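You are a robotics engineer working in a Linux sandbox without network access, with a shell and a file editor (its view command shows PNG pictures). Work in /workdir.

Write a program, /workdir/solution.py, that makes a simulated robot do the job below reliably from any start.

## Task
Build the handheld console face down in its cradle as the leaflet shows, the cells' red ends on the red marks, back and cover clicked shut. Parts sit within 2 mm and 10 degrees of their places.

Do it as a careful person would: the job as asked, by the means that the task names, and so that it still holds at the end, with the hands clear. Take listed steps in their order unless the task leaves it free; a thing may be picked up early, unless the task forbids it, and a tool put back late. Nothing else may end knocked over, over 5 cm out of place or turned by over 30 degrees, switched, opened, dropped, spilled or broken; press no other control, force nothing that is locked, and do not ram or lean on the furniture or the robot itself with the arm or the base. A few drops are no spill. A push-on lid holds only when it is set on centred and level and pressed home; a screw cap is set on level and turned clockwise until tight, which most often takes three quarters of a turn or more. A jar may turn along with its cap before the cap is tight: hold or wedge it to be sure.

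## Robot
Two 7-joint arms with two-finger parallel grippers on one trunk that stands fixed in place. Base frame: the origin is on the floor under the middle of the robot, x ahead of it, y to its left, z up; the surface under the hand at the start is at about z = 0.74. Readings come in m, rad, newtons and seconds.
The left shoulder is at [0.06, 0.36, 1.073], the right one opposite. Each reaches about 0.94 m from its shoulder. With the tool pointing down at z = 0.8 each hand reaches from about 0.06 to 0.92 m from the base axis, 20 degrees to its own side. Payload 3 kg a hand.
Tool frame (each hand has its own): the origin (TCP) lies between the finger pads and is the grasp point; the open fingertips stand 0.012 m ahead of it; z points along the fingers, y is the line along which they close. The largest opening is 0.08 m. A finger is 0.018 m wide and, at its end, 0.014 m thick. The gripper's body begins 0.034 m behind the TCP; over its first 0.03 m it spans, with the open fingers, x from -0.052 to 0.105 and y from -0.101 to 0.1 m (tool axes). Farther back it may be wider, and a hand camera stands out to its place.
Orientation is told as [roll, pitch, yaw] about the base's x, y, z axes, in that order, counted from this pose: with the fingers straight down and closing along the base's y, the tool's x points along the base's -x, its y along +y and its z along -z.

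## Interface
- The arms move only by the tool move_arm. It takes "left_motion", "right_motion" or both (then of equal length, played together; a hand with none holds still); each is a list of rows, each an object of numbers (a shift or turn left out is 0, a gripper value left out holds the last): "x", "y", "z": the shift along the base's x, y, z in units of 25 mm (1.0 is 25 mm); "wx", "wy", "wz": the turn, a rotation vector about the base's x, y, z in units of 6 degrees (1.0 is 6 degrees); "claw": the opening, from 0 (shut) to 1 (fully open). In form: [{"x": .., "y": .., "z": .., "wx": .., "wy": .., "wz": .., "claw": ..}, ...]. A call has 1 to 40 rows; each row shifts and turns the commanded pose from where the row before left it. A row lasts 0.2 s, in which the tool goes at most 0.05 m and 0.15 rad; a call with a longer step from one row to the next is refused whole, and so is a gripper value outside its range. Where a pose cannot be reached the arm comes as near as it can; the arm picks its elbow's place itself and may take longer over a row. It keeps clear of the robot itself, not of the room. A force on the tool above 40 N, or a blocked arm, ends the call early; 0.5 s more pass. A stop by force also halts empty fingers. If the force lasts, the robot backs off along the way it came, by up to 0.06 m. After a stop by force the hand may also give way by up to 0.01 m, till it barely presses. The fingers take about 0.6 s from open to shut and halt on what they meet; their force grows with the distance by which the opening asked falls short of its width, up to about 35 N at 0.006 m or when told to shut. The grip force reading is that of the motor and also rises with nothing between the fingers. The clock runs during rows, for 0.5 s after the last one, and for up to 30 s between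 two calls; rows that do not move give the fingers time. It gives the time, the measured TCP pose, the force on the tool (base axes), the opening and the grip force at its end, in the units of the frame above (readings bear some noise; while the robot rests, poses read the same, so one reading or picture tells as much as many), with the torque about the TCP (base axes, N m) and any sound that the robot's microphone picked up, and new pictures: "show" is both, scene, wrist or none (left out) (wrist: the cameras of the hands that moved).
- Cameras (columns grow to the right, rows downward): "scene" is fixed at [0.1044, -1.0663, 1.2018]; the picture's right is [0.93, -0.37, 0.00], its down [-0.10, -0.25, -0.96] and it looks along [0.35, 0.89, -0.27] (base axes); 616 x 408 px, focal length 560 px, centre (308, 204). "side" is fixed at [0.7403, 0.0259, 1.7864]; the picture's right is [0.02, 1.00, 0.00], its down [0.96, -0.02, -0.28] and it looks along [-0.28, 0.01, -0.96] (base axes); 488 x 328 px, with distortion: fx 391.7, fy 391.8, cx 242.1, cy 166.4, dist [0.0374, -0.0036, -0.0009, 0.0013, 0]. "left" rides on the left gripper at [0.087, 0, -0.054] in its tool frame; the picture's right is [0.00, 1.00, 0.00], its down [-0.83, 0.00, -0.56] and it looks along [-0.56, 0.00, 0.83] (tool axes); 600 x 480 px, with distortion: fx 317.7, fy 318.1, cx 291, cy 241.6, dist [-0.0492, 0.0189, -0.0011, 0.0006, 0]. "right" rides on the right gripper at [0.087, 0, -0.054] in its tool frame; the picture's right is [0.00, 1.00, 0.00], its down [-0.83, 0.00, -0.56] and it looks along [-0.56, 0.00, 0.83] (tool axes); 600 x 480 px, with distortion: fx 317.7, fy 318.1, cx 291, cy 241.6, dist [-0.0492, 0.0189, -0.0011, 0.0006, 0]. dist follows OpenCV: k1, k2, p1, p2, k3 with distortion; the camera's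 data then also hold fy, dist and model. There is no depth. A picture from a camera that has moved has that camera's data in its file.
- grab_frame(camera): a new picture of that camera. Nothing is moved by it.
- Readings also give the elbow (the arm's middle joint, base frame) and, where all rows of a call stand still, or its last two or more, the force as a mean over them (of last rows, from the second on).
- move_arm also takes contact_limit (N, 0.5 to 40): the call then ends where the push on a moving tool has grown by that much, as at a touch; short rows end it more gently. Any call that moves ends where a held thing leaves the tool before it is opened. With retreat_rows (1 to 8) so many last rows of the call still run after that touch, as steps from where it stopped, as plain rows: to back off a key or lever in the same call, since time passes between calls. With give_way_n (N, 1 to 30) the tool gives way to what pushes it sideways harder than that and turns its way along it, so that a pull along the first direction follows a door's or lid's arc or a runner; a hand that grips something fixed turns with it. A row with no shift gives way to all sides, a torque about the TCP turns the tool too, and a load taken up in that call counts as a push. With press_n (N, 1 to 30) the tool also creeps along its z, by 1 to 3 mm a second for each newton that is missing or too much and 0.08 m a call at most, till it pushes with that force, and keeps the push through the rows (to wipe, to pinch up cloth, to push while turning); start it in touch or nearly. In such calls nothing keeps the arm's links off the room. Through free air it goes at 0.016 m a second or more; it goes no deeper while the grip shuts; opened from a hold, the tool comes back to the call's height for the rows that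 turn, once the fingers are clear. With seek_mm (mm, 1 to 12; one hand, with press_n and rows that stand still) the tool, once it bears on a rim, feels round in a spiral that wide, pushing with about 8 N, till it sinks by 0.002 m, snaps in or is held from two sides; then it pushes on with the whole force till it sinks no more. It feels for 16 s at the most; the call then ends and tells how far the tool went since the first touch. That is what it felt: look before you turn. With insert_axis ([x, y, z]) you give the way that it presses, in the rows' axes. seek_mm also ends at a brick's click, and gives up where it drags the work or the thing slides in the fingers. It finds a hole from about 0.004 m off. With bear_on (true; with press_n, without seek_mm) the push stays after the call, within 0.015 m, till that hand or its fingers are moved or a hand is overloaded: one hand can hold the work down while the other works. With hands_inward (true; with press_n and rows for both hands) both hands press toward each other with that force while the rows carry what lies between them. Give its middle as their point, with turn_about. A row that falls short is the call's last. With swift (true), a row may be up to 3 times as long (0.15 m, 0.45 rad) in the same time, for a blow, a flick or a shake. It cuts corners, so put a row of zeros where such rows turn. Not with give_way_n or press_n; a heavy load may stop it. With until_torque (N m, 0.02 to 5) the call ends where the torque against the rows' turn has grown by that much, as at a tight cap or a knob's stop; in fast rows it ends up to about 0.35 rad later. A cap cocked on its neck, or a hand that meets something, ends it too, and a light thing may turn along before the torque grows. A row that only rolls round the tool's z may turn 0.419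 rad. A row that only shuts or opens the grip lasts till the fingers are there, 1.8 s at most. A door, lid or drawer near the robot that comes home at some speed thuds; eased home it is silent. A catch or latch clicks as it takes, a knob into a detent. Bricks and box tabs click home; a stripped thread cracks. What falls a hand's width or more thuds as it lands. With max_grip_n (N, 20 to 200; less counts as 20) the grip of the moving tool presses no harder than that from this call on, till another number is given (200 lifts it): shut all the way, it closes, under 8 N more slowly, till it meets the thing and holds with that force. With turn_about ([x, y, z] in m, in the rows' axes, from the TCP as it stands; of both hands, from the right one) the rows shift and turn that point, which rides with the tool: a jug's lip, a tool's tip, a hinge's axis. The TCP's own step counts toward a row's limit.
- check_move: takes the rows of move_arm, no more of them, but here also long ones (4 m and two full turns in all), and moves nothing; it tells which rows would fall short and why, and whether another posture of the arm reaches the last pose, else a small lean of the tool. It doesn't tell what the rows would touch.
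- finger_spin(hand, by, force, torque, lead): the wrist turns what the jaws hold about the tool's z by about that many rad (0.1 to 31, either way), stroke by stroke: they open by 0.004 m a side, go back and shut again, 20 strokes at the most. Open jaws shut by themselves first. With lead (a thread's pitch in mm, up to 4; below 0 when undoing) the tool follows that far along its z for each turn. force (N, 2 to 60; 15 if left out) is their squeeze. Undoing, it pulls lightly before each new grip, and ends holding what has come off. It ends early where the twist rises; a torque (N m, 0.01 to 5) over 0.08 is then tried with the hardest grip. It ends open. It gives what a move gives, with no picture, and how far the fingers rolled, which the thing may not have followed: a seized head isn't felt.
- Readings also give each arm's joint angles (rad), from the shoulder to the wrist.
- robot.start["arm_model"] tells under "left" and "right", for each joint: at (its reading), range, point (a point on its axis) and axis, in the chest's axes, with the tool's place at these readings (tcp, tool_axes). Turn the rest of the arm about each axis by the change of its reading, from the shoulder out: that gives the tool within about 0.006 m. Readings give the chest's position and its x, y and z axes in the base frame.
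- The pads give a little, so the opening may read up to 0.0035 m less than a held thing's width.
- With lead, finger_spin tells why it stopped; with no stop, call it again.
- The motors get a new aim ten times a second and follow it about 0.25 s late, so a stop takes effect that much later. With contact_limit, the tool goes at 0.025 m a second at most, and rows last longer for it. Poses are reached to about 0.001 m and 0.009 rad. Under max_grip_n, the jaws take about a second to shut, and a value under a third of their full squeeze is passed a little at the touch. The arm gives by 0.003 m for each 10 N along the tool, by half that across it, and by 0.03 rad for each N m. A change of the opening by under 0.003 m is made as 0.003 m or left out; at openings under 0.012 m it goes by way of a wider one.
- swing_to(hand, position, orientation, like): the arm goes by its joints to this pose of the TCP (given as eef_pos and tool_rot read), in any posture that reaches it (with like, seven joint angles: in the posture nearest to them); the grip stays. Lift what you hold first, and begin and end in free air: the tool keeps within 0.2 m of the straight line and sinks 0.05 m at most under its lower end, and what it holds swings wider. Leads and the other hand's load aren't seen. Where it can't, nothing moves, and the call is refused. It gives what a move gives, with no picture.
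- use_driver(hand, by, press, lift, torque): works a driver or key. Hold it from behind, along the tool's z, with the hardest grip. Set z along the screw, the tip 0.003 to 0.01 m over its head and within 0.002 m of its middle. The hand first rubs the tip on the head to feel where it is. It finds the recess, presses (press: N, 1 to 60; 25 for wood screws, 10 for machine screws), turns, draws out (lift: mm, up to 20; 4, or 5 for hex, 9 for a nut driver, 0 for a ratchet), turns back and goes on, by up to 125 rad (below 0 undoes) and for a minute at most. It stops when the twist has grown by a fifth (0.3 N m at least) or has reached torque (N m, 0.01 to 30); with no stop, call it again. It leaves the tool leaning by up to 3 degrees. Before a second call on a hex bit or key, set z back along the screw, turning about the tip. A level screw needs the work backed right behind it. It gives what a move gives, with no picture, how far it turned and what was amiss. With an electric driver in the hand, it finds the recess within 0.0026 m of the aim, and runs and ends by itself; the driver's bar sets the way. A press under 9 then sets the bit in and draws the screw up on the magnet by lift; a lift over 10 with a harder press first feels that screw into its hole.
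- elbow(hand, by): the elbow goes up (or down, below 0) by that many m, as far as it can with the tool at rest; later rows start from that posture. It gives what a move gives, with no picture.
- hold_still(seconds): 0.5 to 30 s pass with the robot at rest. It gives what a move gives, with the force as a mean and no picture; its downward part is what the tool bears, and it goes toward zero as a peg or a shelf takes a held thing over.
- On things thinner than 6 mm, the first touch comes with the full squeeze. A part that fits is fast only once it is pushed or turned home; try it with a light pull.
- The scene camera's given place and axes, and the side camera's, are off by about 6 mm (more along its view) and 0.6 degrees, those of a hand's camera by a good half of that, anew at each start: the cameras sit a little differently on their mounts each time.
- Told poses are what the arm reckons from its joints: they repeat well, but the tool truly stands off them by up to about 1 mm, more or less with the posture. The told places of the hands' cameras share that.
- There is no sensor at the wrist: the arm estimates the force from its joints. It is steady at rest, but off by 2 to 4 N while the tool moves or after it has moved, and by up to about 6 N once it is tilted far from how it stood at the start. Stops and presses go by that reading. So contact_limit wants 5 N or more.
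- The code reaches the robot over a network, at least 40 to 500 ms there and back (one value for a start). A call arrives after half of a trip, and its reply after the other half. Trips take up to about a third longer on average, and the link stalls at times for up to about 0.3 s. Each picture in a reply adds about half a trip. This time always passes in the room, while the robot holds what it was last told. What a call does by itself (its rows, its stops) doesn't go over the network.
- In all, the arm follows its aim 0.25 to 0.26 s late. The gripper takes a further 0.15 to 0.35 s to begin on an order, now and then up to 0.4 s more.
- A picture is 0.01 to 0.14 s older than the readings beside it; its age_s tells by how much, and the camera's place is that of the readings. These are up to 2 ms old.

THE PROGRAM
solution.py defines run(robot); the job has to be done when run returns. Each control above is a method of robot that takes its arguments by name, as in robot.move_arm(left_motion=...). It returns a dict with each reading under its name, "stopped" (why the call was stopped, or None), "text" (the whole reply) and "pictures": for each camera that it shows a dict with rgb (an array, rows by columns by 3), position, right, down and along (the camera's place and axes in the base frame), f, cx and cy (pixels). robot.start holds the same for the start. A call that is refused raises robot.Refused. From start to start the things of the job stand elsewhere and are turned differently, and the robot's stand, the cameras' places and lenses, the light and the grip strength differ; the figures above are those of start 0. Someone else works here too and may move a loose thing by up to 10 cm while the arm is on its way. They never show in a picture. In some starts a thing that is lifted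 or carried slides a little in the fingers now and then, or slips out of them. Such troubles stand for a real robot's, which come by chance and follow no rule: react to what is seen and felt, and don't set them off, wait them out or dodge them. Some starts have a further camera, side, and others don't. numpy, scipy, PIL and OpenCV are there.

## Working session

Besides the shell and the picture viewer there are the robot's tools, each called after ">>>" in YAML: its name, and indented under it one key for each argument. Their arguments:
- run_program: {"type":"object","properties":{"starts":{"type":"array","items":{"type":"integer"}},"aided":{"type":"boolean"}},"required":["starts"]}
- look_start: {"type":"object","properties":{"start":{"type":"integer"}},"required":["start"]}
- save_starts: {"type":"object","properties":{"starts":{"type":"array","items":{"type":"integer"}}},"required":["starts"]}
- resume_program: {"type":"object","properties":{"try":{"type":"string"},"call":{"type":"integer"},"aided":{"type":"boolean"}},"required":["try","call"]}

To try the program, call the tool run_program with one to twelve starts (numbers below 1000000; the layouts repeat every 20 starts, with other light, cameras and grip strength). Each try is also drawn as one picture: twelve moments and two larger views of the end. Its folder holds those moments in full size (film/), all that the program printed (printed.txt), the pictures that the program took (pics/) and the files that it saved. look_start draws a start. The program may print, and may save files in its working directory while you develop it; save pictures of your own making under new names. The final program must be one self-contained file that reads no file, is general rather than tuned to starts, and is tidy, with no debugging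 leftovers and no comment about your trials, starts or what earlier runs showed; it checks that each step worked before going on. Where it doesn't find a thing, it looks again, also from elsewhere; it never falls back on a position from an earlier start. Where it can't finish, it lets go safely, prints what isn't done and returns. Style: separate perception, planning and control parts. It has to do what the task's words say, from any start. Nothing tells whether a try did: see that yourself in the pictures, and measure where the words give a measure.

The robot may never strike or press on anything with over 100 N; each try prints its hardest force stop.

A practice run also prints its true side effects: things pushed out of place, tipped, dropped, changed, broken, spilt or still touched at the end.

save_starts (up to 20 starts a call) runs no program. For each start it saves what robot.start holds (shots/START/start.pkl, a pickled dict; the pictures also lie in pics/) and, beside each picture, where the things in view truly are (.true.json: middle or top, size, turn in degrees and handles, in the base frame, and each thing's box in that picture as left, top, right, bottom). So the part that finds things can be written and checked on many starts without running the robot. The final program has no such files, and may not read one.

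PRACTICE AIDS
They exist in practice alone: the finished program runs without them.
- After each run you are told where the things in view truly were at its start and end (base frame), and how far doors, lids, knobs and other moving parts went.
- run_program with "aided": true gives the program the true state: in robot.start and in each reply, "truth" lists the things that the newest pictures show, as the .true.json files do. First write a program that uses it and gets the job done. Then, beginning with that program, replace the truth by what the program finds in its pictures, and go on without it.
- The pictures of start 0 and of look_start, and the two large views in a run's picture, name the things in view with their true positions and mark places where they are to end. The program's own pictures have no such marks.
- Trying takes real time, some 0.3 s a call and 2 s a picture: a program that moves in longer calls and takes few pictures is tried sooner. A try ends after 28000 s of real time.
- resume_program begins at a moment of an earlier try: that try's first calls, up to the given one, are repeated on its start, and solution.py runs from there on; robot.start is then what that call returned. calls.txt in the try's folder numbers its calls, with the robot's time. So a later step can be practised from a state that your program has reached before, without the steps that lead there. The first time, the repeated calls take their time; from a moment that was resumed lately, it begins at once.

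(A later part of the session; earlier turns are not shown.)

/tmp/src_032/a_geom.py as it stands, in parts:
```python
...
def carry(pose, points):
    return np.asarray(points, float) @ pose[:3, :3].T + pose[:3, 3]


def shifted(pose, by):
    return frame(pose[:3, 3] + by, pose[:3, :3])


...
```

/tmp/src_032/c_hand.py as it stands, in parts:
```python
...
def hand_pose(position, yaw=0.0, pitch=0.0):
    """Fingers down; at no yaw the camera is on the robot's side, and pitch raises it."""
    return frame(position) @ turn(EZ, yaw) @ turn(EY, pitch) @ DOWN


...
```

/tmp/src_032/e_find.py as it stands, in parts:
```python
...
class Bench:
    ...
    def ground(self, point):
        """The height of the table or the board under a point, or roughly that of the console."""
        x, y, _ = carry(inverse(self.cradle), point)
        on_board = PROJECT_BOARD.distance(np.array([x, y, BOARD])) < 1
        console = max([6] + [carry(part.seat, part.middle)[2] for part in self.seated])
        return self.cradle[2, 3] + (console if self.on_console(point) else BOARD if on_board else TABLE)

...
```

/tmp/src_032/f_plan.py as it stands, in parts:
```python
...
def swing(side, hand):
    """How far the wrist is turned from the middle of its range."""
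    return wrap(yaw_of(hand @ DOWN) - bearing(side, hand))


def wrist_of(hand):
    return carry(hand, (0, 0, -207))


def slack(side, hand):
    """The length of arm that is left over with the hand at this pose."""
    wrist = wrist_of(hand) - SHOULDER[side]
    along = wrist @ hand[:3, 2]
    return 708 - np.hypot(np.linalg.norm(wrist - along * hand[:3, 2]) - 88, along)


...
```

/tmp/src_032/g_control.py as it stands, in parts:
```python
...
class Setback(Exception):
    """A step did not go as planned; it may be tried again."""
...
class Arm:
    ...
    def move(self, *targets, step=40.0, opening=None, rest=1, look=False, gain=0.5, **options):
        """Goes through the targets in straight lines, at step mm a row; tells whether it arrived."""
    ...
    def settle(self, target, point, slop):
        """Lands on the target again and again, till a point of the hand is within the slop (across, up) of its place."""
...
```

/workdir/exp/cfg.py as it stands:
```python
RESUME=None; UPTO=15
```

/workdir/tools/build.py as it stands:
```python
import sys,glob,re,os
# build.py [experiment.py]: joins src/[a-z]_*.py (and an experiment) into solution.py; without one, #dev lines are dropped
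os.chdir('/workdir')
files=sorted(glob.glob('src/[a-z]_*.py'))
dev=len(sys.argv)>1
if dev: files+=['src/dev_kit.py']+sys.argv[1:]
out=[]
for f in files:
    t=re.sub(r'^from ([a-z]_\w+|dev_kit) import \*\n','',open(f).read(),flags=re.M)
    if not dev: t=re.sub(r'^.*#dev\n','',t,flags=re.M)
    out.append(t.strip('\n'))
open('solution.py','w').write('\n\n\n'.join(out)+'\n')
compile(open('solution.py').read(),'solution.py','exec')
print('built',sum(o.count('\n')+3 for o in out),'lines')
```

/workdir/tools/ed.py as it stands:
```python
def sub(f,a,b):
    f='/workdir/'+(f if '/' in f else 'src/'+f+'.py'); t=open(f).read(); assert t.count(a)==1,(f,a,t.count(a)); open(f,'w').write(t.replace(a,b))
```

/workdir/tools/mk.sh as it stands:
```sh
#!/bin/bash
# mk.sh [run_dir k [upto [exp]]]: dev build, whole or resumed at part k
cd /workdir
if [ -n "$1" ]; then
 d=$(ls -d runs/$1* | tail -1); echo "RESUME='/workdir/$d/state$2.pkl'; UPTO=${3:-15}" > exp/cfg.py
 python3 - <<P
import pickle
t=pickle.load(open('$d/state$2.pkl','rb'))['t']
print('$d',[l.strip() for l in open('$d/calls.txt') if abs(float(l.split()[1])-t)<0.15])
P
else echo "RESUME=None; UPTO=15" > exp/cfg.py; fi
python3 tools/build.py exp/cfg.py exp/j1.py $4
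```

```bash
cd /workdir/tools; cat ed.py; cat > /tmp/p1.py <<'E'
from ed import sub
sub('h_scout',"if sum(map(bool, spots)) < 2 - near_console:","if not any(spots):")
sub('h_scout',"arm.move(shifted(hand, -1 * EZ), step=0.7, gain=0)","arm.move(shifted(hand, -1 * EZ), step=0.35, gain=0)")
sub('f_plan',"""MIDDLE_SWING = dict(left=-45.0, right=45.0)
""","""PARKING = dict(left=(400.0, 504.0), right=(400.0, -504.0))
MIDDLE_SWING = dict(left=-45.0, right=45.0)
""")
sub('f_plan',"""def in_reach(side, hand):
    return slack(side, hand) > 0 and abs(swing(side, hand)) < 150
""","""def berth(side, hand):
    \"\"\"How far the hand and its wrist keep from the other arm where that is parked.\"\"\"
    x, y = next(place for other, place in PARKING.items() if other != side)
    return min(np.hypot(max(0, point[0] - x), point[1] - y) for point in (hand[:3, 3], wrist_of(hand)))


def in_reach(side, hand):
    return slack(side, hand) > 0 and abs(swing(side, hand)) < 150 and berth(side, hand) > 260
""")
sub('g_control',"pose = hand_pose((400, 1.4 * SHOULDER[self.arm.side][1], self.bench.cradle[2, 3] + 240))","pose = hand_pose((*PARKING[self.arm.side], self.bench.cradle[2, 3] + 240))")
sub('i_job',"""        arm.move(shifted(hand, (arm.aim[2, 3] - hand[2, 3]) * EZ), opening=transfer.opening, rest=4)
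        if not arm.move(hand, step=2, contact_limit=TOUCH_FORCE):
            raise Setback('the fingers met something on their way down')
        arm.settle(hand, np.zeros(3), (0.9, 0.35))
""","""        self.descend(hand, transfer.opening)
""")
sub('i_job',"""    def route_with(self, held, end):""","""    def descend(self, hand, opening):
        \"\"\"Lowers the fingers round the part. If their tips are to graze the bench, the last stretch is crept.\"\"\"
        arm = self.crew.arm
        grazes = self.part.soft and carry(hand, TIP * EZ)[2] < self.bench.ground(self.place) + 0.5
        landing = shifted(hand, 2 * grazes * EZ)
        arm.move(shifted(hand, (arm.aim[2, 3] - hand[2, 3]) * EZ), opening=opening, rest=4)
        if not arm.move(landing, step=2, contact_limit=TOUCH_FORCE):
            raise Setback('the fingers met something on their way down')
        arm.settle(landing, np.zeros(3), (0.9, 0.35))
        if grazes:
            arm.move(hand, step=0.35, contact_limit=TOUCH_FORCE)

    def route_with(self, held, end):""")
E
PYTHONPATH=. python3 /tmp/p1.py; grep -n "in_reach\|SHOULDER" ../src/*.py | cut -c1-170
```

```text
def sub(f,a,b):
    f='/workdir/'+(f if '/' in f else 'src/'+f+'.py'); t=open(f).read(); assert t.count(a)==1,(f,a,t.count(a)); open(f,'w').write(t.replace(a,b))
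../src/f_plan.py:7:SHOULDER = dict(left=np.array([60.0, 360, 1073]), right=np.array([60.0, -360, 1073]))
../src/f_plan.py:15:    x, y, _ = hand[:3, 3] - SHOULDER[side]
../src/f_plan.py:30:    wrist = wrist_of(hand) - SHOULDER[side]
../src/f_plan.py:41:def in_reach(side, hand):
../src/f_plan.py:138:            if in_reach(side, pose) and site.headroom(pose) > 5 and site.in_sight(target, carry(pose, LENS[:3, 3])):
../src/f_plan.py:139:                cramp = max(0, 350 - np.linalg.norm((wrist_of(pose) - SHOULDER[side])[:2]))
../src/f_plan.py:214:                sides = [side for side in SHOULDER if in_reach(side, self.seat @ grasp)]
../src/f_plan.py:254:                    if hand[2, 2] < -0.8 and in_reach(side, hand):
../src/f_plan.py:284:            sides = [side for side in sorted(SHOULDER, key=lambda s: s != self.side) if in_reach(side, self.pose @ grasp)]
../src/f_plan.py:304:            sides = [side for side in SHOULDER if in_reach(side, self.pose @ grasp) and in_reach(side, goal @ grasp)]
../src/f_plan.py:319:        for goal in sorted((g for g in map(goal_at, range(0, 360, 15)) if in_reach(side, g @ grasp)), key=awkwardness):
../src/f_plan.py:368:    for side, yaw, (pitch, x), y in product(SHOULDER, range(0, 360, 15), touches, (0, -6, 6, -11, 11)):
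../src/f_plan.py:370:        if in_reach(side, hand) and site.room(hand, 0, 0) > 1:
../src/f_plan.py:374:        if all(in_reach(side, stop) and site.room(stop, 0, 0) > 1 for stop in way):
../src/f_plan.py:383:    far = np.max([np.linalg.norm((places - SHOULDER[side])[:, :2], axis=1) for side in sides], 0)
../src/g_control.py:149:        self.arms = {side: Arm(robot, side) for side in SHOULDER}
../src/h_scout.py:94:                target = carry(self.bench.cradle, (x, y * np.sign(SHOULDER[side][1]), BOARD))
../src/h_scout.py:172:        far = next((pose for pose in options if in_reach(side, pose) and gap_between(pose, near)[0] < 90), near)
../src/i_job.py:67:            return free_places(bench, SHOULDER, self.place, part.shape.radius)
```

```bash
cd /workdir; tools/mk.sh
```

```text
built 2245 lines
```

>>> run_program:
  starts: [84,85,86,87,88,89,90,91,76,78,96,98]
  aided: true

```text
start 84: the program ran to its end; ended at 1328 s after 560 calls; force stops 0; side effects: none; picture: runs/043_start84/film.png
truly, at the start (base frame, m): cross key middle [0.462, -0.036, 0.759], turned 87.0 degrees; round key middle [0.544, -0.139, 0.759], turned 67.0 degrees; round key middle [0.499, -0.144, 0.759], turned 165.0 degrees; start key strip middle [0.604, -0.141, 0.759], turned 162.0 degrees; shoulder key middle [0.57, -0.397, 0.745], turned 148.0 degrees; shoulder key middle [0.524, -0.244, 0.759], turned 94.0 degrees; rubber pad middle [0.622, -0.189, 0.764], turned -90.0 degrees; rubber pad middle [0.622, -0.289, 0.764], turned -90.0 degrees; screen module middle [0.707, -0.199, 0.764], turned -90.0 degrees; loudspeaker middle [0.697, -0.355, 0.758], turned 104.0 degrees; circuit board middle [0.592, 0.221, 0.767], turned -90.0 degrees; back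 shell middle [0.697, 0.221, 0.765], turned -90.0 degrees; penlight cell middle [0.496, 0.166, 0.766], turned -90.0 degrees; penlight cell middle [0.496, 0.076, 0.766], turned -90.0 degrees; cell cover middle [0.588, 0.356, 0.761], turned 166.0 degrees; front shell middle [0.637, -0.009, 0.77], turned -90.0 degrees
truly, at the end (base frame, m): cross key middle [0.642, -0.063, 0.763], turned 91.0 degrees; start key strip middle [0.61, -0.009, 0.763], turned 89.0 degrees; shoulder key middle [0.676, -0.063, 0.768], turned -89.0 degrees; shoulder key middle [0.676, 0.046, 0.768], turned -90.0 degrees; rubber pad middle [0.642, -0.063, 0.77], turned -89.0 degrees; rubber pad middle [0.642, 0.046, 0.77], turned -89.0 degrees; screen module middle [0.646, -0.008, 0.766], turned -90.0 degrees; loudspeaker middle [0.613, 0.046, 0.767], turned 135.0 degrees; circuit board middle [0.637, -0.008, 0.778], turned -90.0 degrees; back shell middle [0.637, -0.009, 0.786], turned -90.0 degrees; penlight cell middle [0.628, -0.009, 0.793], turned 90.0 degrees; penlight cell middle [0.647, -0.009, 0.793], turned -90.0 degrees; cell cover middle [0.637, -0.009, 0.795], turned 90.0 degrees; patch lead middle [0.505, -0.506, 0.743]; patch lead middle [0.505, 0.483, 0.743]; patch lead middle [0.506, 0.551, 0.743]
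The console is built.
15 parts, t 1327.7 setbacks 3

start 85: the program ran to its end; ended at 1875 s after 632 calls; force stops 0; side effects: none; picture: runs/043_start85/film.png
truly, at the start (base frame, m): cross key middle [0.404, -0.097, 0.759], turned -27.0 degrees; round key middle [0.424, -0.168, 0.759], turned -1.0 degrees; round key middle [0.501, -0.003, 0.759], turned 59.0 degrees; start key strip middle [0.467, -0.389, 0.745], turned 116.0 degrees; shoulder key middle [0.508, 0.115, 0.759], turned -2.0 degrees; shoulder key middle [0.467, -0.097, 0.759], turned 93.0 degrees; rubber pad middle [0.572, -0.189, 0.764], turned -90.0 degrees; rubber pad middle [0.572, -0.289, 0.764], turned -90.0 degrees; screen module middle [0.657, -0.199, 0.764], turned -90.0 degrees; loudspeaker middle [0.69, -0.111, 0.758], turned -167.0 degrees; circuit board middle [0.542, 0.221, 0.767], turned -90.0 degrees; back shell middle [0.647, 0.221, 0.765], turned -90.0 degrees; penlight cell middle [0.446, 0.166, 0.766], turned -90.0 degrees; penlight cell middle [0.446, 0.076, 0.766], turned -90.0 degrees; cell cover middle [0.42, 0.348, 0.761], turned -29.0 degrees; front shell middle [0.587, -0.009, 0.77], turned -90.0 degrees
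truly, at the end (base frame, m): cross key middle [0.591, -0.064, 0.763], turned 0.0 degrees; round key middle [0.598, 0.053, 0.763], turned 10.0 degrees; start key strip middle [0.56, -0.009, 0.763], turned 90.0 degrees; shoulder key middle [0.626, 0.045, 0.768], turned -91.0 degrees; shoulder key middle [0.626, -0.064, 0.768], turned -90.0 degrees; rubber pad middle [0.591, -0.063, 0.77], turned -89.0 degrees; screen module middle [0.595, -0.01, 0.766], turned -90.0 degrees; loudspeaker middle [0.563, 0.045, 0.767], turned -136.0 degrees; circuit board middle [0.587, -0.009, 0.778], turned -90.0 degrees; back shell middle [0.587, -0.009, 0.786], turned -90.0 degrees; penlight cell middle [0.578, -0.009, 0.793], turned 90.0 degrees; penlight cell middle [0.596, -0.009, 0.793], turned -90.0 degrees; cell cover middle [0.587, -0.009, 0.795], turned -90.0 degrees; patch lead middle [0.455, -0.506, 0.743]; patch lead middle [0.455, 0.483, 0.743]; patch lead middle [0.456, 0.551, 0.743]
The console is built.
15 parts, t 1874.7 setbacks 5

start 86: the program ran to its end; ended at 1491 s after 625 calls; force stops 0; side effects: none; picture: runs/043_start86/film.png
truly, at the start (base frame, m): cross key middle [0.405, -0.055, 0.759], turned 115.0 degrees; round key middle [0.475, 0.189, 0.759], turned -98.0 degrees; round key middle [0.45, 0.114, 0.759], turned -173.0 degrees; start key strip middle [0.51, 0.026, 0.759], turned 131.0 degrees; shoulder key middle [0.477, -0.186, 0.759], turned -123.0 degrees; shoulder key middle [0.476, -0.289, 0.745], turned -178.0 degrees; rubber pad middle [0.572, -0.089, 0.764], turned -90.0 degrees; rubber pad middle [0.572, -0.189, 0.764], turned -90.0 degrees; screen module middle [0.657, -0.099, 0.764], turned -90.0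 degrees; loudspeaker middle [0.736, -0.239, 0.748], turned -104.0 degrees; circuit board middle [0.542, 0.321, 0.767], turned -90.0 degrees; back shell middle [0.647, 0.321, 0.765], turned -90.0 degrees; penlight cell middle [0.446, 0.266, 0.766], turned -90.0 degrees; penlight cell middle [0.446, 0.176, 0.766], turned -90.0 degrees; cell cover middle [0.485, 0.45, 0.763], turned -138.0 degrees; front shell middle [0.587, 0.091, 0.77], turned -90.0 degrees
truly, at the end (base frame, m): cross key middle [0.592, 0.036, 0.763], turned 90.0 degrees; start key strip middle [0.561, 0.091, 0.763], turned 90.0 degrees; shoulder key middle [0.626, 0.144, 0.768], turned -90.0 degrees; shoulder key middle [0.626, 0.037, 0.768], turned -90.0 degrees; rubber pad middle [0.592, 0.036, 0.77], turned -88.0 degrees; screen module middle [0.595, 0.09, 0.766], turned -90.0 degrees; loudspeaker middle [0.563, 0.145, 0.767], turned -82.0 degrees; circuit board middle [0.588, 0.09, 0.778], turned -90.0 degrees; back shell middle [0.588, 0.09, 0.786], turned -90.0 degrees; penlight cell middle [0.579, 0.09, 0.793], turned 91.0 degrees; penlight cell middle [0.597, 0.09, 0.793], turned -89.0 degrees; cell cover middle [0.588, 0.09, 0.795], turned -90.0 degrees; patch lead middle [0.455, -0.475, 0.743]; patch lead middle [0.455, 0.583, 0.743]; patch lead middle [0.455, -0.406, 0.743]; monitor plug middle [0.551, -0.497, 0.746], turned -90.0 degrees
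The console is built.
15 parts, t 1490.6 setbacks 3

start 87: the program ran to its end; ended at 1889 s after 603 calls; force stops 0; side effects: none; picture: runs/043_start87/film.png
truly, at the start (base frame, m): cross key middle [0.589, 0.017, 0.759], turned 103.0 degrees; round key middle [0.514, -0.072, 0.759], turned -157.0 degrees; round key middle [0.597, 0.089, 0.759], turned -21.0 degrees; start key strip middle [0.549, -0.383, 0.744], turned -168.0 degrees; shoulder key middle [0.602, -0.124, 0.759], turned 9.0 degrees; shoulder key middle [0.513, -0.332, 0.759], turned 41.0 degrees; rubber pad middle [0.672, -0.189, 0.764], turned -90.0 degrees; rubber pad middle [0.672, -0.289, 0.764], turned -90.0 degrees; screen module middle [0.757, -0.199, 0.764], turned -90.0 degrees; loudspeaker middle [0.765, 0.012, 0.758], turned -77.0 degrees; circuit board middle [0.642, 0.221, 0.767], turned -90.0 degrees; back shell middle [0.775, 0.308, 0.765], turned -7.0 degrees; penlight cell middle [0.546, 0.166, 0.766], turned -90.0 degrees; penlight cell middle [0.546, 0.076, 0.766], turned -90.0 degrees; cell cover middle [0.515, 0.251, 0.763], turned -148.0 degrees; patch lead middle [0.555, -0.506, 0.743]
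truly, at the end (base frame, m): cross key middle [0.692, -0.063, 0.763], turned 89.0 degrees; round key middle [0.698, 0.053, 0.763], turned -165.0 degrees; round key middle [0.685, 0.037, 0.763], turned -29.0 degrees; start key strip middle [0.661, -0.009, 0.763], turned -90.0 degrees; shoulder key middle [0.726, 0.045, 0.768], turned -90.0 degrees; shoulder key middle [0.726, -0.063, 0.768], turned -90.0 degrees; rubber pad middle [0.692, -0.063, 0.77], turned -89.0 degrees; rubber pad middle [0.692, 0.045, 0.77], turned -88.0 degrees; screen module middle [0.695, -0.009, 0.766], turned -90.0 degrees; loudspeaker middle [0.663, 0.046, 0.767], turned -71.0 degrees; circuit board middle [0.688, -0.009, 0.778], turned -90.0 degrees; back shell middle [0.688, -0.009, 0.786], turned -90.0 degrees; penlight cell middle [0.679, -0.009, 0.793], turned 90.0 degrees; penlight cell middle [0.697, -0.009, 0.793], turned -89.0 degrees; cell cover middle [0.688, -0.009, 0.795], turned -90.0 degrees; patch lead middle [0.555, 0.483, 0.743]
The console is built.
15 parts, t 1889.1 setbacks 1

start 88: the program ran to its end; ended at 1985 s after 722 calls; force stops 0; side effects: none; picture: runs/043_start88/film.png
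truly, at the start (base frame, m): cross key middle [0.443, -0.073, 0.751], turned -87.0 degrees; round key middle [0.565, 0.132, 0.759], turned -105.0 degrees; round key middle [0.528, -0.02, 0.759], turned 158.0 degrees; start key strip middle [0.48, -0.331, 0.744], turned -41.0 degrees; shoulder key middle [0.428, 0.137, 0.745], turned -82.0 degrees; shoulder key middle [0.585, -0.18, 0.759], turned -172.0 degrees; rubber pad middle [0.622, -0.139, 0.764], turned -90.0 degrees; rubber pad middle [0.622, -0.239, 0.764], turned -90.0 degrees; screen module middle [0.707, -0.149, 0.764], turned -90.0 degrees; loudspeaker middle [0.72, -0.296, 0.758], turned 81.0 degrees; circuit board middle [0.592, 0.271, 0.767], turned -90.0 degrees; back shell middle [0.706, 0.362, 0.765], turned 104.0 degrees; penlight cell middle [0.496, 0.216, 0.766], turned -90.0 degrees; penlight cell middle [0.496, 0.126, 0.766], turned -90.0 degrees; cell cover middle [0.579, 0.41, 0.759], turned -7.0 degrees; front shell middle [0.637, 0.041, 0.77], turned -90.0 degrees
truly, at the end (base frame, m): cross key middle [0.642, -0.012, 0.763], turned -90.0 degrees; start key strip middle [0.611, 0.041, 0.763], turned -90.0 degrees; shoulder key middle [0.676, 0.096, 0.768], turned -89.0 degrees; rubber pad middle [0.642, -0.012, 0.77], turned -89.0 degrees; rubber pad middle [0.642, 0.096, 0.77], turned -88.0 degrees; screen module middle [0.645, 0.042, 0.766], turned -90.0 degrees; loudspeaker middle [0.613, 0.096, 0.767], turned 112.0 degrees; circuit board middle [0.637, 0.041, 0.778], turned -90.0 degrees; back shell middle [0.638, 0.041, 0.786], turned -90.0 degrees; penlight cell middle [0.647, 0.041, 0.793], turned -90.0 degrees; penlight cell middle [0.629, 0.041, 0.793], turned 90.0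 degrees; cell cover middle [0.638, 0.041, 0.795], turned -90.0 degrees; patch lead middle [0.506, -0.525, 0.743]; patch lead middle [0.505, 0.533, 0.743]; patch lead middle [0.505, -0.456, 0.743]; patch lead middle [0.506, 0.601, 0.743]
The console is built.
15 parts, t 1984.9 setbacks 3

start 89: the program ran to its end; ended at 1219 s after 509 calls; force stops 0; side effects: none; picture: runs/043_start89/film.png
truly, at the start (base frame, m): cross key middle [0.407, 0.037, 0.759], turned 176.0 degrees; round key middle [0.451, -0.032, 0.759], turned -23.0 degrees; round key middle [0.405, 0.202, 0.759], turned -35.0 degrees; start key strip middle [0.517, -0.158, 0.759], turned -104.0 degrees; shoulder key middle [0.395, -0.245, 0.754], turned 168.0 degrees; shoulder key middle [0.465, 0.047, 0.759], turned -137.0 degrees; rubber pad middle [0.572, -0.089, 0.764], turned -90.0 degrees; rubber pad middle [0.572, -0.189, 0.764], turned -90.0 degrees; screen module middle [0.657, -0.099, 0.764], turned -90.0 degrees; loudspeaker middle [0.69, -0.236, 0.758], turned 96.0 degrees; circuit board middle [0.542, 0.321, 0.767], turned -90.0 degrees; back shell middle [0.647, 0.321, 0.765], turned -90.0 degrees; penlight cell middle [0.446, 0.266, 0.766], turned -90.0 degrees; penlight cell middle [0.446, 0.176, 0.766], turned -90.0 degrees; cell cover middle [0.45, 0.348, 0.763], turned 136.0 degrees; patch lead middle [0.455, -0.406, 0.743]
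truly, at the end (base frame, m): cross key middle [0.592, 0.037, 0.763], turned 180.0 degrees; round key middle [0.599, 0.153, 0.763], turned -20.0 degrees; round key middle [0.586, 0.137, 0.763], turned -49.0 degrees; start key strip middle [0.561, 0.091, 0.763], turned -90.0 degrees; shoulder key middle [0.626, 0.037, 0.768], turned -91.0 degrees; shoulder key middle [0.626, 0.145, 0.768], turned -91.0 degrees; rubber pad middle [0.592, 0.037, 0.77], turned -88.0 degrees; rubber pad middle [0.592, 0.145, 0.77], turned -89.0 degrees; screen module middle [0.595, 0.091, 0.766], turned -90.0 degrees; loudspeaker middle [0.563, 0.146, 0.767], turned 133.0 degrees; circuit board middle [0.587, 0.091, 0.778], turned -90.0 degrees; back shell middle [0.588, 0.091, 0.786], turned -90.0 degrees; penlight cell middle [0.597, 0.091, 0.793], turned -90.0 degrees; penlight cell middle [0.579, 0.091, 0.793], turned 90.0 degrees; cell cover middle [0.588, 0.091, 0.795], turned 90.0 degrees; patch lead middle [0.456, -0.475, 0.743]
The console is built.
15 parts, t 1219.1 setbacks 1

start 90: the program ran to its end; ended at 1474 s after 564 calls; force stops 0; side effects: none; picture: runs/043_start90/film.png
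truly, at the start (base frame, m): cross key middle [0.475, -0.257, 0.759], turned -127.0 degrees; round key middle [0.417, 0.038, 0.759], turned 170.0 degrees; round key middle [0.49, 0.038, 0.759], turned -70.0 degrees; start key strip middle [0.516, -0.028, 0.759], turned -124.0 degrees; shoulder key middle [0.558, -0.297, 0.745], turned -3.0 degrees; shoulder key middle [0.394, -0.064, 0.744], turned 89.0 degrees; rubber pad middle [0.572, -0.089, 0.764], turned -90.0 degrees; rubber pad middle [0.572, -0.189, 0.764], turned -90.0 degrees; screen module middle [0.657, -0.099, 0.764], turned -90.0 degrees; loudspeaker middle [0.707, -0.279, 0.744], turned -9.0 degrees; circuit board middle [0.542, 0.321, 0.767], turned -90.0 degrees; back shell middle [0.647, 0.321, 0.765], turned -90.0 degrees; penlight cell middle [0.446, 0.266, 0.766], turned -90.0 degrees; penlight cell middle [0.446, 0.176, 0.766], turned -90.0 degrees; cell cover middle [0.438, 0.394, 0.763], turned 83.0 degrees; front shell middle [0.587, 0.091, 0.77], turned -90.0 degrees
truly, at the end (base frame, m): start key strip middle [0.561, 0.09, 0.763], turned -89.0 degrees; shoulder key middle [0.626, 0.145, 0.768], turned -90.0 degrees; shoulder key middle [0.626, 0.037, 0.768], turned -90.0 degrees; rubber pad middle [0.592, 0.037, 0.77], turned -89.0 degrees; rubber pad middle [0.592, 0.145, 0.77], turned -88.0 degrees; screen module middle [0.595, 0.091, 0.766], turned -90.0 degrees; loudspeaker middle [0.563, 0.146, 0.767], turned 65.0 degrees; circuit board middle [0.588, 0.091, 0.778], turned -90.0 degrees; back shell middle [0.588, 0.091, 0.786], turned -90.0 degrees; penlight cell middle [0.579, 0.091, 0.793], turned 90.0 degrees; penlight cell middle [0.597, 0.091, 0.793], turned -90.0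 degrees; cell cover middle [0.588, 0.091, 0.795], turned 90.0 degrees; patch lead middle [0.455, -0.475, 0.743]; patch lead middle [0.455, 0.583, 0.743]; patch lead middle [0.455, -0.406, 0.743]; monitor plug middle [0.551, -0.497, 0.746], turned -90.0 degrees
The console is built.
15 parts, t 1473.4 setbacks 2

start 91: the program ran to its end; ended at 1455 s after 558 calls; force stops 0; side effects: none; picture: runs/043_start91/film.png
truly, at the start (base frame, m): cross key middle [0.577, -0.154, 0.759], turned -109.0 degrees; round key middle [0.65, -0.151, 0.759], turned 29.0 degrees; round key middle [0.565, -0.097, 0.759], turned 14.0 degrees; start key strip middle [0.547, -0.343, 0.744], turned -90.0 degrees; shoulder key middle [0.565, 0.034, 0.759], turned -104.0 degrees; shoulder key middle [0.664, -0.321, 0.759], turned 37.0 degrees; rubber pad middle [0.722, -0.239, 0.764], turned -90.0 degrees; rubber pad middle [0.722, -0.339, 0.764], turned -90.0 degrees; screen module middle [0.807, -0.249, 0.764], turned -90.0 degrees; loudspeaker middle [0.773, -0.184, 0.758], turned -65.0 degrees; circuit board middle [0.692, 0.171, 0.767], turned -90.0 degrees; back shell middle [0.825, 0.233, 0.765], turned 158.0 degrees; penlight cell middle [0.596, 0.116, 0.766], turned -90.0 degrees; penlight cell middle [0.596, 0.026, 0.766], turned -90.0 degrees; cell cover middle [0.54, 0.206, 0.759], turned 115.0 degrees; front shell middle [0.737, -0.059, 0.77], turned -90.0 degrees
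truly, at the end (base frame, m): cross key middle [0.742, -0.113, 0.763], turned -90.0 degrees; round key middle [0.748, 0.003, 0.763], turned 65.0 degrees; round key middle [0.735, -0.013, 0.763], turned 34.0 degrees; start key strip middle [0.711, -0.059, 0.763], turned -89.0 degrees; shoulder key middle [0.777, -0.113, 0.768], turned -90.0 degrees; shoulder key middle [0.776, -0.004, 0.768], turned -89.0 degrees; rubber pad middle [0.742, -0.113, 0.77], turned -88.0 degrees; rubber pad middle [0.742, -0.005, 0.77], turned -88.0 degrees; screen module middle [0.745, -0.059, 0.766], turned -90.0 degrees; loudspeaker middle [0.713, -0.004, 0.767], turned -56.0 degrees; circuit board middle [0.737, -0.059, 0.778], turned -90.0 degrees; back shell middle [0.737, -0.059, 0.786], turned -90.0 degrees; penlight cell middle [0.747, -0.059, 0.793], turned -89.0 degrees; penlight cell middle [0.728, -0.059, 0.793], turned 91.0 degrees; cell cover middle [0.737, -0.059, 0.795], turned 90.0 degrees; patch lead middle [0.606, 0.501, 0.743]
The console is built.
15 parts, t 1454.6 setbacks 1

start 76: the program ran to its end; ended at 2081 s after 669 calls; force stops 0; side effects: none; picture: runs/043_start76/film.png
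truly, at the start (base frame, m): cross key middle [0.571, -0.296, 0.759], turned -28.0 degrees; round key middle [0.624, -0.191, 0.759], turned 133.0 degrees; round key middle [0.553, 0.01, 0.759], turned 123.0 degrees; start key strip middle [0.663, -0.207, 0.759], turned -117.0 degrees; shoulder key middle [0.659, 0.023, 0.759], turned -72.0 degrees; shoulder key middle [0.626, -0.056, 0.759], turned -82.0 degrees; rubber pad middle [0.722, -0.139, 0.764], turned -90.0 degrees; rubber pad middle [0.722, -0.239, 0.764], turned -90.0 degrees; screen module middle [0.807, -0.149, 0.764], turned -90.0 degrees; loudspeaker middle [0.813, -0.329, 0.744], turned 14.0 degrees; circuit board middle [0.692, 0.271, 0.767], turned -90.0 degrees; back shell middle [0.821, 0.326, 0.765], turned -4.0 degrees; penlight cell middle [0.596, 0.216, 0.766], turned -90.0 degrees; penlight cell middle [0.596, 0.126, 0.766], turned -90.0 degrees; cell cover middle [0.678, 0.396, 0.763], turned 35.0 degrees; front shell middle [0.737, 0.041, 0.77], turned -90.0 degrees
truly, at the end (base frame, m): cross key middle [0.741, -0.013, 0.763], turned -1.0 degrees; round key middle [0.749, 0.103, 0.763], turned 152.0 degrees; round key middle [0.736, 0.087, 0.763], turned 131.0 degrees; start key strip middle [0.71, 0.041, 0.763], turned -90.0 degrees; shoulder key middle [0.776, 0.095, 0.768], turned -90.0 degrees; shoulder key middle [0.776, -0.013, 0.768], turned -90.0 degrees; rubber pad middle [0.741, -0.012, 0.77], turned -89.0 degrees; rubber pad middle [0.742, 0.096, 0.77], turned -89.0 degrees; screen module middle [0.746, 0.041, 0.766], turned -90.0 degrees; loudspeaker middle [0.713, 0.096, 0.767], turned 118.0 degrees; circuit board middle [0.737, 0.041, 0.778], turned -90.0 degrees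; back shell middle [0.738, 0.041, 0.786], turned -90.0 degrees; penlight cell middle [0.729, 0.041, 0.793], turned 89.0 degrees; penlight cell middle [0.747, 0.041, 0.793], turned -90.0 degrees; cell cover middle [0.738, 0.041, 0.795], turned 90.0 degrees; patch lead middle [0.605, -0.525, 0.743]
The console is built.
15 parts, t 2081.0 setbacks 3

start 78: the program ran to its end; ended at 1903 s after 752 calls; force stops 1, the hardest at 40 N; side effects: none; picture: runs/043_start78/film.png
truly, at the start (base frame, m): cross key middle [0.445, -0.191, 0.752], turned -2.0 degrees; round key middle [0.565, -0.127, 0.759], turned -167.0 degrees; round key middle [0.466, -0.264, 0.759], turned 93.0 degrees; start key strip middle [0.526, -0.222, 0.759], turned 149.0 degrees; shoulder key middle [0.438, -0.079, 0.748], turned 173.0 degrees; shoulder key middle [0.534, -0.259, 0.759], turned -33.0 degrees; rubber pad middle [0.622, -0.089, 0.764], turned -90.0 degrees; rubber pad middle [0.622, -0.189, 0.764], turned -90.0 degrees; screen module middle [0.707, -0.099, 0.764], turned -90.0 degrees; loudspeaker middle [0.65, -0.286, 0.748], turned 171.0 degrees; circuit board middle [0.592, 0.321, 0.767], turned -90.0 degrees; back shell middle [0.736, 0.409, 0.765], turned 58.0 degrees; penlight cell middle [0.496, 0.266, 0.766], turned -90.0 degrees; penlight cell middle [0.496, 0.176, 0.766], turned -90.0 degrees; cell cover middle [0.443, 0.448, 0.756], turned -126.0 degrees; front shell middle [0.637, 0.091, 0.77], turned -90.0 degrees
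truly, at the end (base frame, m): cross key middle [0.641, 0.037, 0.763], turned -90.0 degrees; round key middle [0.635, 0.137, 0.763], turned 123.0 degrees; start key strip middle [0.61, 0.091, 0.763], turned 90.0 degrees; shoulder key middle [0.676, 0.146, 0.768], turned -89.0 degrees; shoulder key middle [0.676, 0.038, 0.768], turned -90.0 degrees; rubber pad middle [0.641, 0.037, 0.77], turned -89.0 degrees; rubber pad middle [0.641, 0.145, 0.77], turned -88.0 degrees; screen module middle [0.645, 0.091, 0.766], turned -90.0 degrees; loudspeaker middle [0.612, 0.146, 0.767], turned -76.0 degrees; circuit board middle [0.637, 0.091, 0.778], turned -90.0 degrees; back shell middle [0.637, 0.091, 0.786], turned -90.0 degrees; penlight cell middle [0.628, 0.091, 0.793], turned 90.0 degrees; penlight cell middle [0.646, 0.091, 0.793], turned -90.0 degrees; cell cover middle [0.637, 0.091, 0.795], turned -90.0 degrees; patch lead middle [0.505, -0.475, 0.743]; patch lead middle [0.505, 0.583, 0.743]
The console is built.
15 parts, t 1903.4 setbacks 10

start 96: the program ran to its end; ended at 1480 s after 561 calls; force stops 0; side effects: none; picture: runs/043_start96/film.png
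truly, at the start (base frame, m): cross key middle [0.571, -0.296, 0.759], turned -28.0 degrees; round key middle [0.624, -0.191, 0.759], turned 133.0 degrees; round key middle [0.553, 0.01, 0.759], turned 123.0 degrees; start key strip middle [0.663, -0.207, 0.759], turned -117.0 degrees; shoulder key middle [0.659, 0.023, 0.759], turned -72.0 degrees; shoulder key middle [0.626, -0.056, 0.759], turned -82.0 degrees; rubber pad middle [0.722, -0.139, 0.764], turned -90.0 degrees; rubber pad middle [0.722, -0.239, 0.764], turned -90.0 degrees; screen module middle [0.807, -0.149, 0.764], turned -90.0 degrees; loudspeaker middle [0.813, -0.329, 0.744], turned 14.0 degrees; circuit board middle [0.692, 0.271, 0.767], turned -90.0 degrees; back shell middle [0.821, 0.326, 0.765], turned -4.0 degrees; penlight cell middle [0.596, 0.216, 0.766], turned -90.0 degrees; penlight cell middle [0.596, 0.126, 0.766], turned -90.0 degrees; cell cover middle [0.678, 0.396, 0.763], turned 35.0 degrees; patch lead middle [0.605, -0.456, 0.743]
truly, at the end (base frame, m): cross key middle [0.742, -0.014, 0.763], turned 0.0 degrees; round key middle [0.748, 0.103, 0.763], turned 152.0 degrees; round key middle [0.735, 0.087, 0.763], turned 143.0 degrees; start key strip middle [0.71, 0.041, 0.763], turned -90.0 degrees; shoulder key middle [0.776, 0.095, 0.768], turned -89.0 degrees; shoulder key middle [0.776, -0.013, 0.768], turned -90.0 degrees; rubber pad middle [0.741, -0.013, 0.77], turned -89.0 degrees; rubber pad middle [0.742, 0.095, 0.77], turned -88.0 degrees; screen module middle [0.745, 0.041, 0.766], turned 90.0 degrees; loudspeaker middle [0.713, 0.096, 0.767], turned 53.0 degrees; circuit board middle [0.737, 0.041, 0.778], turned -90.0 degrees; back shell middle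 [0.737, 0.041, 0.786], turned -90.0 degrees; penlight cell middle [0.746, 0.041, 0.793], turned -89.0 degrees; penlight cell middle [0.728, 0.041, 0.793], turned 90.0 degrees; cell cover middle [0.737, 0.041, 0.795], turned 90.0 degrees; patch lead middle [0.606, -0.525, 0.743]
The console is built.
15 parts, t 1479.7 setbacks 2

start 98: the program ran to its end; ended at 1516 s after 555 calls; force stops 0; side effects: none; picture: runs/043_start98/film.png
truly, at the start (base frame, m): cross key middle [0.445, -0.191, 0.752], turned -2.0 degrees; round key middle [0.565, -0.127, 0.759], turned -167.0 degrees; round key middle [0.466, -0.264, 0.759], turned 93.0 degrees; start key strip middle [0.526, -0.222, 0.759], turned 149.0 degrees; shoulder key middle [0.438, -0.079, 0.748], turned 173.0 degrees; shoulder key middle [0.534, -0.259, 0.759], turned -33.0 degrees; rubber pad middle [0.622, -0.089, 0.764], turned -90.0 degrees; rubber pad middle [0.622, -0.189, 0.764], turned -90.0 degrees; screen module middle [0.707, -0.099, 0.764], turned -90.0 degrees; loudspeaker middle [0.65, -0.286, 0.748], turned 171.0 degrees; circuit board middle [0.592, 0.321, 0.767], turned -90.0 degrees; back shell middle [0.736, 0.409, 0.765], turned 58.0 degrees; penlight cell middle [0.496, 0.266, 0.766], turned -90.0 degrees; penlight cell middle [0.496, 0.176, 0.766], turned -90.0 degrees; cell cover middle [0.443, 0.448, 0.756], turned -126.0 degrees; phono plug middle [0.598, -0.385, 0.746], turned -90.0 degrees
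truly, at the end (base frame, m): cross key middle [0.642, 0.036, 0.763], turned 0.0 degrees; start key strip middle [0.611, 0.091, 0.763], turned 90.0 degrees; shoulder key middle [0.676, 0.036, 0.768], turned -90.0 degrees; shoulder key middle [0.676, 0.144, 0.768], turned -90.0 degrees; rubber pad middle [0.642, 0.037, 0.77], turned -90.0 degrees; rubber pad middle [0.642, 0.144, 0.77], turned -89.0 degrees; screen module middle [0.646, 0.09, 0.766], turned -90.0 degrees; loudspeaker middle [0.613, 0.146, 0.767], turned -67.0 degrees; circuit board middle [0.638, 0.091, 0.778], turned -90.0 degrees; back shell middle [0.638, 0.09, 0.786], turned -90.0 degrees; penlight cell middle [0.629, 0.09, 0.793], turned 90.0 degrees; cell cover middle [0.638, 0.09, 0.795], turned -90.0 degrees; patch lead middle [0.505, -0.475, 0.743]; patch lead middle [0.505, 0.583, 0.743]; patch lead middle [0.505, -0.406, 0.743]; patch lead middle [0.506, 0.651, 0.743]
The console is built.
15 parts, t 1515.5 setbacks 1
```

```bash
cd /workdir; Q=1 python3 tools/lg.py 043 | grep -v "SEAT[LR] [0-9]*>[0-9]* d[0-9.]* ok$" | sed 's/ >> stopped in row [0-9]* (\(left\|right\) hand): contact/ c/g; s/ >> heard: snap/ snap/g' | grep -v "CELL: SEAT[LR] 0>0 d5.6 CHECK([^)]*) c snap ok$" | cut -c1-1100
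```

```text
== 043_start76
215.9 RED KEY: SEATL 0>0 d9.0 settle13(-0.0,-0.2,0.4) ok
1061.2 PURPLE PA: SEATR 0>0 d6.8 >> stopped in row 3 (right hand): the held thing left the tool ok
1349.4 BACK SHEL: SEATL 0>0 d0.0 ok c snap ok
1904.2 COVER: SEATL 0>0 d0.0 CHECK(-0.2,0.2,1.8|0,-1,-0|0.43) snap ok [peak MB 245]
== 043_start78
816.5 START KEY: SEATR 0>0 d9.5 CHECK(0.1,-0.3,1.3|-0,-0,-0|0.59) ok
1213.9 BACK SHEL: SEATL 0>0 d0.0 CHECK(-0.0,-0.2,1.3|0,-0,-0|0.56) c snap ok
1309.9 NEAR CELL: SEATL 0>0 d5.6 HOVER[0.63, 0.1, 1.03, 0.0, 0.18, -0.08, 0.57] c [SETBACK the part has slid in the fingers] SEATL 0>0 d5.6 >> stopped in row 5 (left hand): the held thing left the tool [SETBACK the part did not get where it should] SEATL 0>0 d5.6 >> stopped in row 1 (left hand): the force on the tool passed its limit at 40 N (the readings are from after the CHECK(-0.2,0.2,6.5|-0,-1,-0|0.49) c snap ok
1579.3 COVER: seen(-190,356,-12 t18 s0.60 w2.2) restL 18>0 d0.0 [SETBACK the place is taken] seen(-190,356,-13 t20 s0.63 w2.5) restL 20>0 d0.0 >> stopped in row 13 (left hand): the held thing left the tool [SETBACK the part did not get where it should] seen(-163,178,-4 t5 s0.60 w2.2) SEATL 5>0 d0.0 settle13(0.2,-0.1,1.0) [SHORT left [471.26 267.27 785.6 ] [-0.87 -0.18 -5.08 -0.27  1.13 -0.34] 4 [0.244, 0.298, -0.037, 2.67, -0.112, 0.101, -0.63]] [SETBACK the part did not get where it should] seen(-163,178,-4 t6 s0.63 w2.4) SEATL 6>0 d0.0 c [SETBACK the fingers met something on their way down] seen(-162,179,-3 t6 s0.62 w2.5) SEATL 13>15 d0.0 c [SETBACK the fingers met something on their way down] seen(-162,178,-4 t6 s0.62 w2.4) rescL 6>6 d0.0 tight SEATL 0>0 d0.0 c CHECK(0.2,0.4,2.0|-0,-1,0|0.47) snap ok [peak MB 286]
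== 043_start84
789.1 CIRCUIT B: SEATL 0>0 d0.0 CHECK(-0.2,-0.3,0.9|-0,-0,-0|0.61) ok
869.1 BACK SHEL: SEATL 0>0 d0.0 ok c snap ok
965.5 NEAR CELL: SEATL 0>0 d5.6 settle13(-0.1,0.2,-0.6) CHECK(0.2,0.1,7.1|-1,-7,-0|0.47) c snap ok
1152.7 COVER: seen(-49,362,-7 t27 s0.66 w2.6) restL 27>0 d0.0 [SETBACK the place is taken] seen(-49,362,-7 t26 s0.64 w2.5) restL 26>0 d0.0 SEATL 0>0 d0.0 CHECK(0.4,0.1,2.0|-0,-1,-0|0.40) snap CHECK(-0.2,0.1,2.5|0,-0,-0|0.32) CHECK(0.1,-0.2,1.1|-0,-2,0|0.35) [peak MB 241]
== 043_start85
1005.1 PURPLE PA: SEATR 0>0 d6.8 CHECK(0.2,-0.4,1.9|5,-0,1|0.53) ok
1158.2 BACK SHEL: SEATL 0>0 d0.0 SHELL[0.6, -1.51, 0.19, 0.01, 0.01, -0.02, 0.44] ok c snap ok
1278.9 NEAR CELL: SEATL 0>0 d5.6 >> stopped in row 7 (left hand): the held thing left the tool [SETBACK the part did not get where it should] seen(-139,159,0 t13 s0.59 w3.6) rescL 6>6 d0.0 tight [SETBACK the fingers did not close on the part] seen(-140,159,0 t12 s0.53 w3.2) rescR 6>6 d0.0 tight [SETBACK the fingers did not close on the part] rescR 0>0 d0.0 tight SEATR 0>0 d5.6 CHECK(-0.4,0.2,6.8|-0,3,0|0.44) c snap ok
1680.8 COVER: seen(-164,357,-8 t19 s0.59 w2.5) restL 19>0 d0.0 [SETBACK the place is taken] seen(-164,357,-8 t19 s0.63 w2.6) restL 19>0 d0.0 SEATL 0>0 d0.0 CHECK(0.2,0.0,1.9|0,-1,0|0.44) c snap ok [peak MB 246]
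== 043_start86
779.0 PURPLE PA: SEATR 0>0 d6.8 LIFT[0.0, -0.03, 4.1, -0.19, 0.08, 0.09, 0.03] HOVER[0.37, -0.17, 0.03, -0.49, -0.31, -0.11, 0.19] [SETBACK the part has slid in the fingers] SEATR 0>0 d6.8 LIFT[-0.04, 0.09, -2.33, 0.5, 1.16, 0.25, 0.37] CHECK(0.2,0.2,1.6|-0,0,1|0.12) seen(4,-52,13 t17 s0.56 w5.1) c [drawing [-1.03 -3.23 -0.  ] [-0.8  1.3  2.8]] [drawn [1.3 4.9 2.7]] CHECK(0.1,0.0,3.8|1,1,1|0.16) seen(4,-52,12 t17 s0.52 w4.6) c [drawing [-0.77 -2.74 -0.  ] [-1.5  1.1  1.9]] [drawn [-0.8  1.8  0.8]] CHECK(0.4,0.2,1.5|1,-2,1|0.13) seen(5,-52,12 t17 s0.54 w4.9) restR 17>0 d0.6 settle13(-0.0,0.1,0.8) [SHORT right [571.9  40.  802. ] [-0.54 -1.03 -4.43 -0.37  0.   -0.2 ] -81 [0.593, 0.824, 0.101, 1.504, -0.134, 1.108, 0.724]] [SETBACK the part did not get where it should] SEATR 0>0 d6.8 >> stopped in row 3 (right hand): the held thing left the tool ok
1133.4 BACK SHEL: SEATL 0>0 d0.0 ok c snap ok
1226.8 NEAR CELL: SEATL 0>0 d5.6 CHECK(0.0,0.2,6.9|0,-4,0|0.52) c snap CHECK(-0.1,-0.0,0.9|-1,-0,-0|0.46)
1314.0 FAR CELL: SEATL 0>0 d5.6 CHECK(-0.3,0.3,7.4|0,3,0|0.46) snap ok
1393.0 COVER: SEATL 0>0 d0.0 CHECK(0.4,0.3,1.9|-0,-1,-0|0.42) c snap ok [peak MB 236]
== 043_start87
1342.2 PURPLE PA: seen(-14,-180,1 t0 s0.37 w3.0) SEATR 0>0 d6.8 REF[-0.4, -0.14, 0.01, -0.0, -0.0, 0.15, 0.3] ok
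1474.6 BACK SHEL: SEATL 0>0 d0.0 ok c snap CHECK(0.8,0.8,-2.3|-0,-0,0|0.55)
1694.5 FAR CELL: SEATL 0>0 d5.6 CHECK(-0.1,-0.0,7.3|1,2,0|0.48) c snap CHECK(0.1,0.3,1.3|0,-2,0|0.40)
1791.4 COVER: SEATL 0>0 d0.0 CHECK(-0.1,0.2,1.9|0,2,0|0.41) snap ok [peak MB 236]
== 043_start88
269.5 RED KEY: SEATL 0>0 d9.0 CHECK(1.1,-0.4,2.1|-3,-11,-0|0.21) seen(10,63,2 t23 s0.65 w2.0) [drawing [-2.39  0.97 -0.  ] [-2.7 -0.2  4.1]] [drawn [-1.8  1.2  3.9]] ok
1520.0 BACK SHEL: SEATL 0>0 d0.0 ok snap CHECK(0.3,0.0,-0.9|-0,0,-0|0.50)
1832.7 COVER: seen(-56,366,-9 t25 s0.60 w0.8) restL 25>0 d0.0 SEATL 0>0 d0.0 CHECK(0.3,0.3,1.8|-0,-1,-0|0.40) c snap ok [peak MB 250]
== 043_start89
801.5 BACK SHEL: SEATL 0>0 d0.0 CHECK(-0.3,-0.0,1.3|-0,0,-0|0.50) snap ok
987.3 FAR CELL: rescL 0>0 d0.0 tight [SETBACK the place is taken] rescL 0>0 d0.0 tight SEATL 0>0 d5.6 CHECK(0.1,0.1,7.0|2,-0,0|0.45) c snap ok
1128.7 COVER: SEATL 0>0 d0.0 CHECK(-0.1,-0.1,2.0|-0,2,-0|0.40) c snap ok [peak MB 207]
== 043_start90
671.4 LOUDSPEAK: restR 0>0 d0.0 SEATR 0>0 d5.7 SHELL[1.55, -0.67, 0.33, 0.0, 0.06, 0.09, 0.42] ok
827.6 TEAL PAD: SEATR 0>0 d6.0 LIFT[0.0, -0.06, 2.92, 0.2, 0.03, -0.22, 0.02] HOVER[9.73, 0.12, 12.77, 0.37, -0.49, 0.36, 0.13] [SETBACK the part has slid in the fingers] SEATR 0>0 d6.0 HOVER[0.56, 0.03, -0.4, -0.04, -0.25, -0.18, 0.46] ok
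931.4 PURPLE PA: SEATR 0>0 d6.8 LIFT[-0.02, -0.04, -2.13, 0.11, 0.58, -0.54, 0.24] ok
1053.6 BACK SHEL: SEATL 0>0 d0.0 CHECK(-0.2,-0.3,1.3|0,1,0|0.47) c snap CHECK(1.0,-1.4,-1.1|-0,-0,-0|0.47)
1149.3 NEAR CELL: SEATL 0>0 d5.6 CHECK(-0.0,0.1,7.1|1,-1,-1|0.43) snap ok
1331.7 COVER: SEATL 0>0 d0.0 c CHECK(0.1,0.5,1.8|0,1,0|0.29) seen(-0,1,28 t0 s0.37 w1.1) c snap ok [peak MB 256]
== 043_start91
808.2 PURPLE PA: SEATR 0>0 d6.8 >> stopped in row 3 (right hand): the held thing left the tool ok
966.4 BACK SHEL: restL 0>0 d0.0 SEATR 0>0 d0.0 ok c snap ok
1130.2 NEAR CELL: SEATR 0>0 d5.6 CHECK(-0.4,0.1,7.1|-0,0,0|0.55) snap ok
1218.2 FAR CELL: SEATR 0>0 d5.6 CHECK(-0.2,0.2,7.2|0,6,0|0.51) snap | stopped in row 11 (right hand): contact ok
1306.3 COVER: seen(-194,266,-8 t18 s0.60 w2.5) restR 18>0 d0.0 [SETBACK the place is taken] seen(-194,265,-8 t19 s0.60 w2.5) restR 19>0 d0.0 SEATR 0>0 d0.0 CHECK(-0.1,0.1,1.5|0,0,1|0.44) snap ok [peak MB 211]
== 043_start96
580.5 START KEY: SEATR 0>0 d9.5 >> stopped in row 3 (right hand): the held thing left the tool [SETBACK the hand was stopped] ok
1122.6 BACK SHEL: SEATL 0>0 d0.0 ok snap SHELL[-1.16, 0.56, 2.06, -0.02, 0.05, 0.46, 0.45] CHECK(0.5,-0.4,-2.3|-0,1,-0|0.49)
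1308.8 FAR CELL: SEATL 0>0 d5.6 CHECK(-0.2,-0.1,7.1|-0,4,-0|0.44) [SHORT left [748.54  41.38 816.1 ] [ 2.22  0.2   5.56  0.   -0.23 -0.13] 70 [0.539, 0.998, -0.157, 1.196, 0.161, 0.956, 0.368]] snap [SHORT left [746.74  41.28 833.1 ] [-1.8  -0.1  -5.5   0.11  0.34  0.  ] 70 [0.541, 0.965, -0.159, 1.208, 0.155, 0.984, 0.37]] ok
1388.6 COVER: SEATL 0>0 d0.0 CHECK(0.1,-0.4,2.0|0,1,-0|0.43) c snap CHECK(0.1,-0.1,1.0|0,2,0|0.44) [peak MB 231]
== 043_start98
1050.6 BACK SHEL: SEATL 0>0 d0.0 CHECK(0.7,-0.2,1.5|0,-0,-0|0.52) c snap ok
1352.2 COVER: seen(-191,356,-12 t19 s0.62 w2.2) restL 19>0 d0.0 [SETBACK the place is taken] seen(-191,356,-12 t20 s0.64 w2.2) restL 20>0 d0.0 SEATL 0>0 d0.0 CHECK(0.3,-0.2,1.8|-0,-1,0|0.36) c snap ok [peak MB 209]
```

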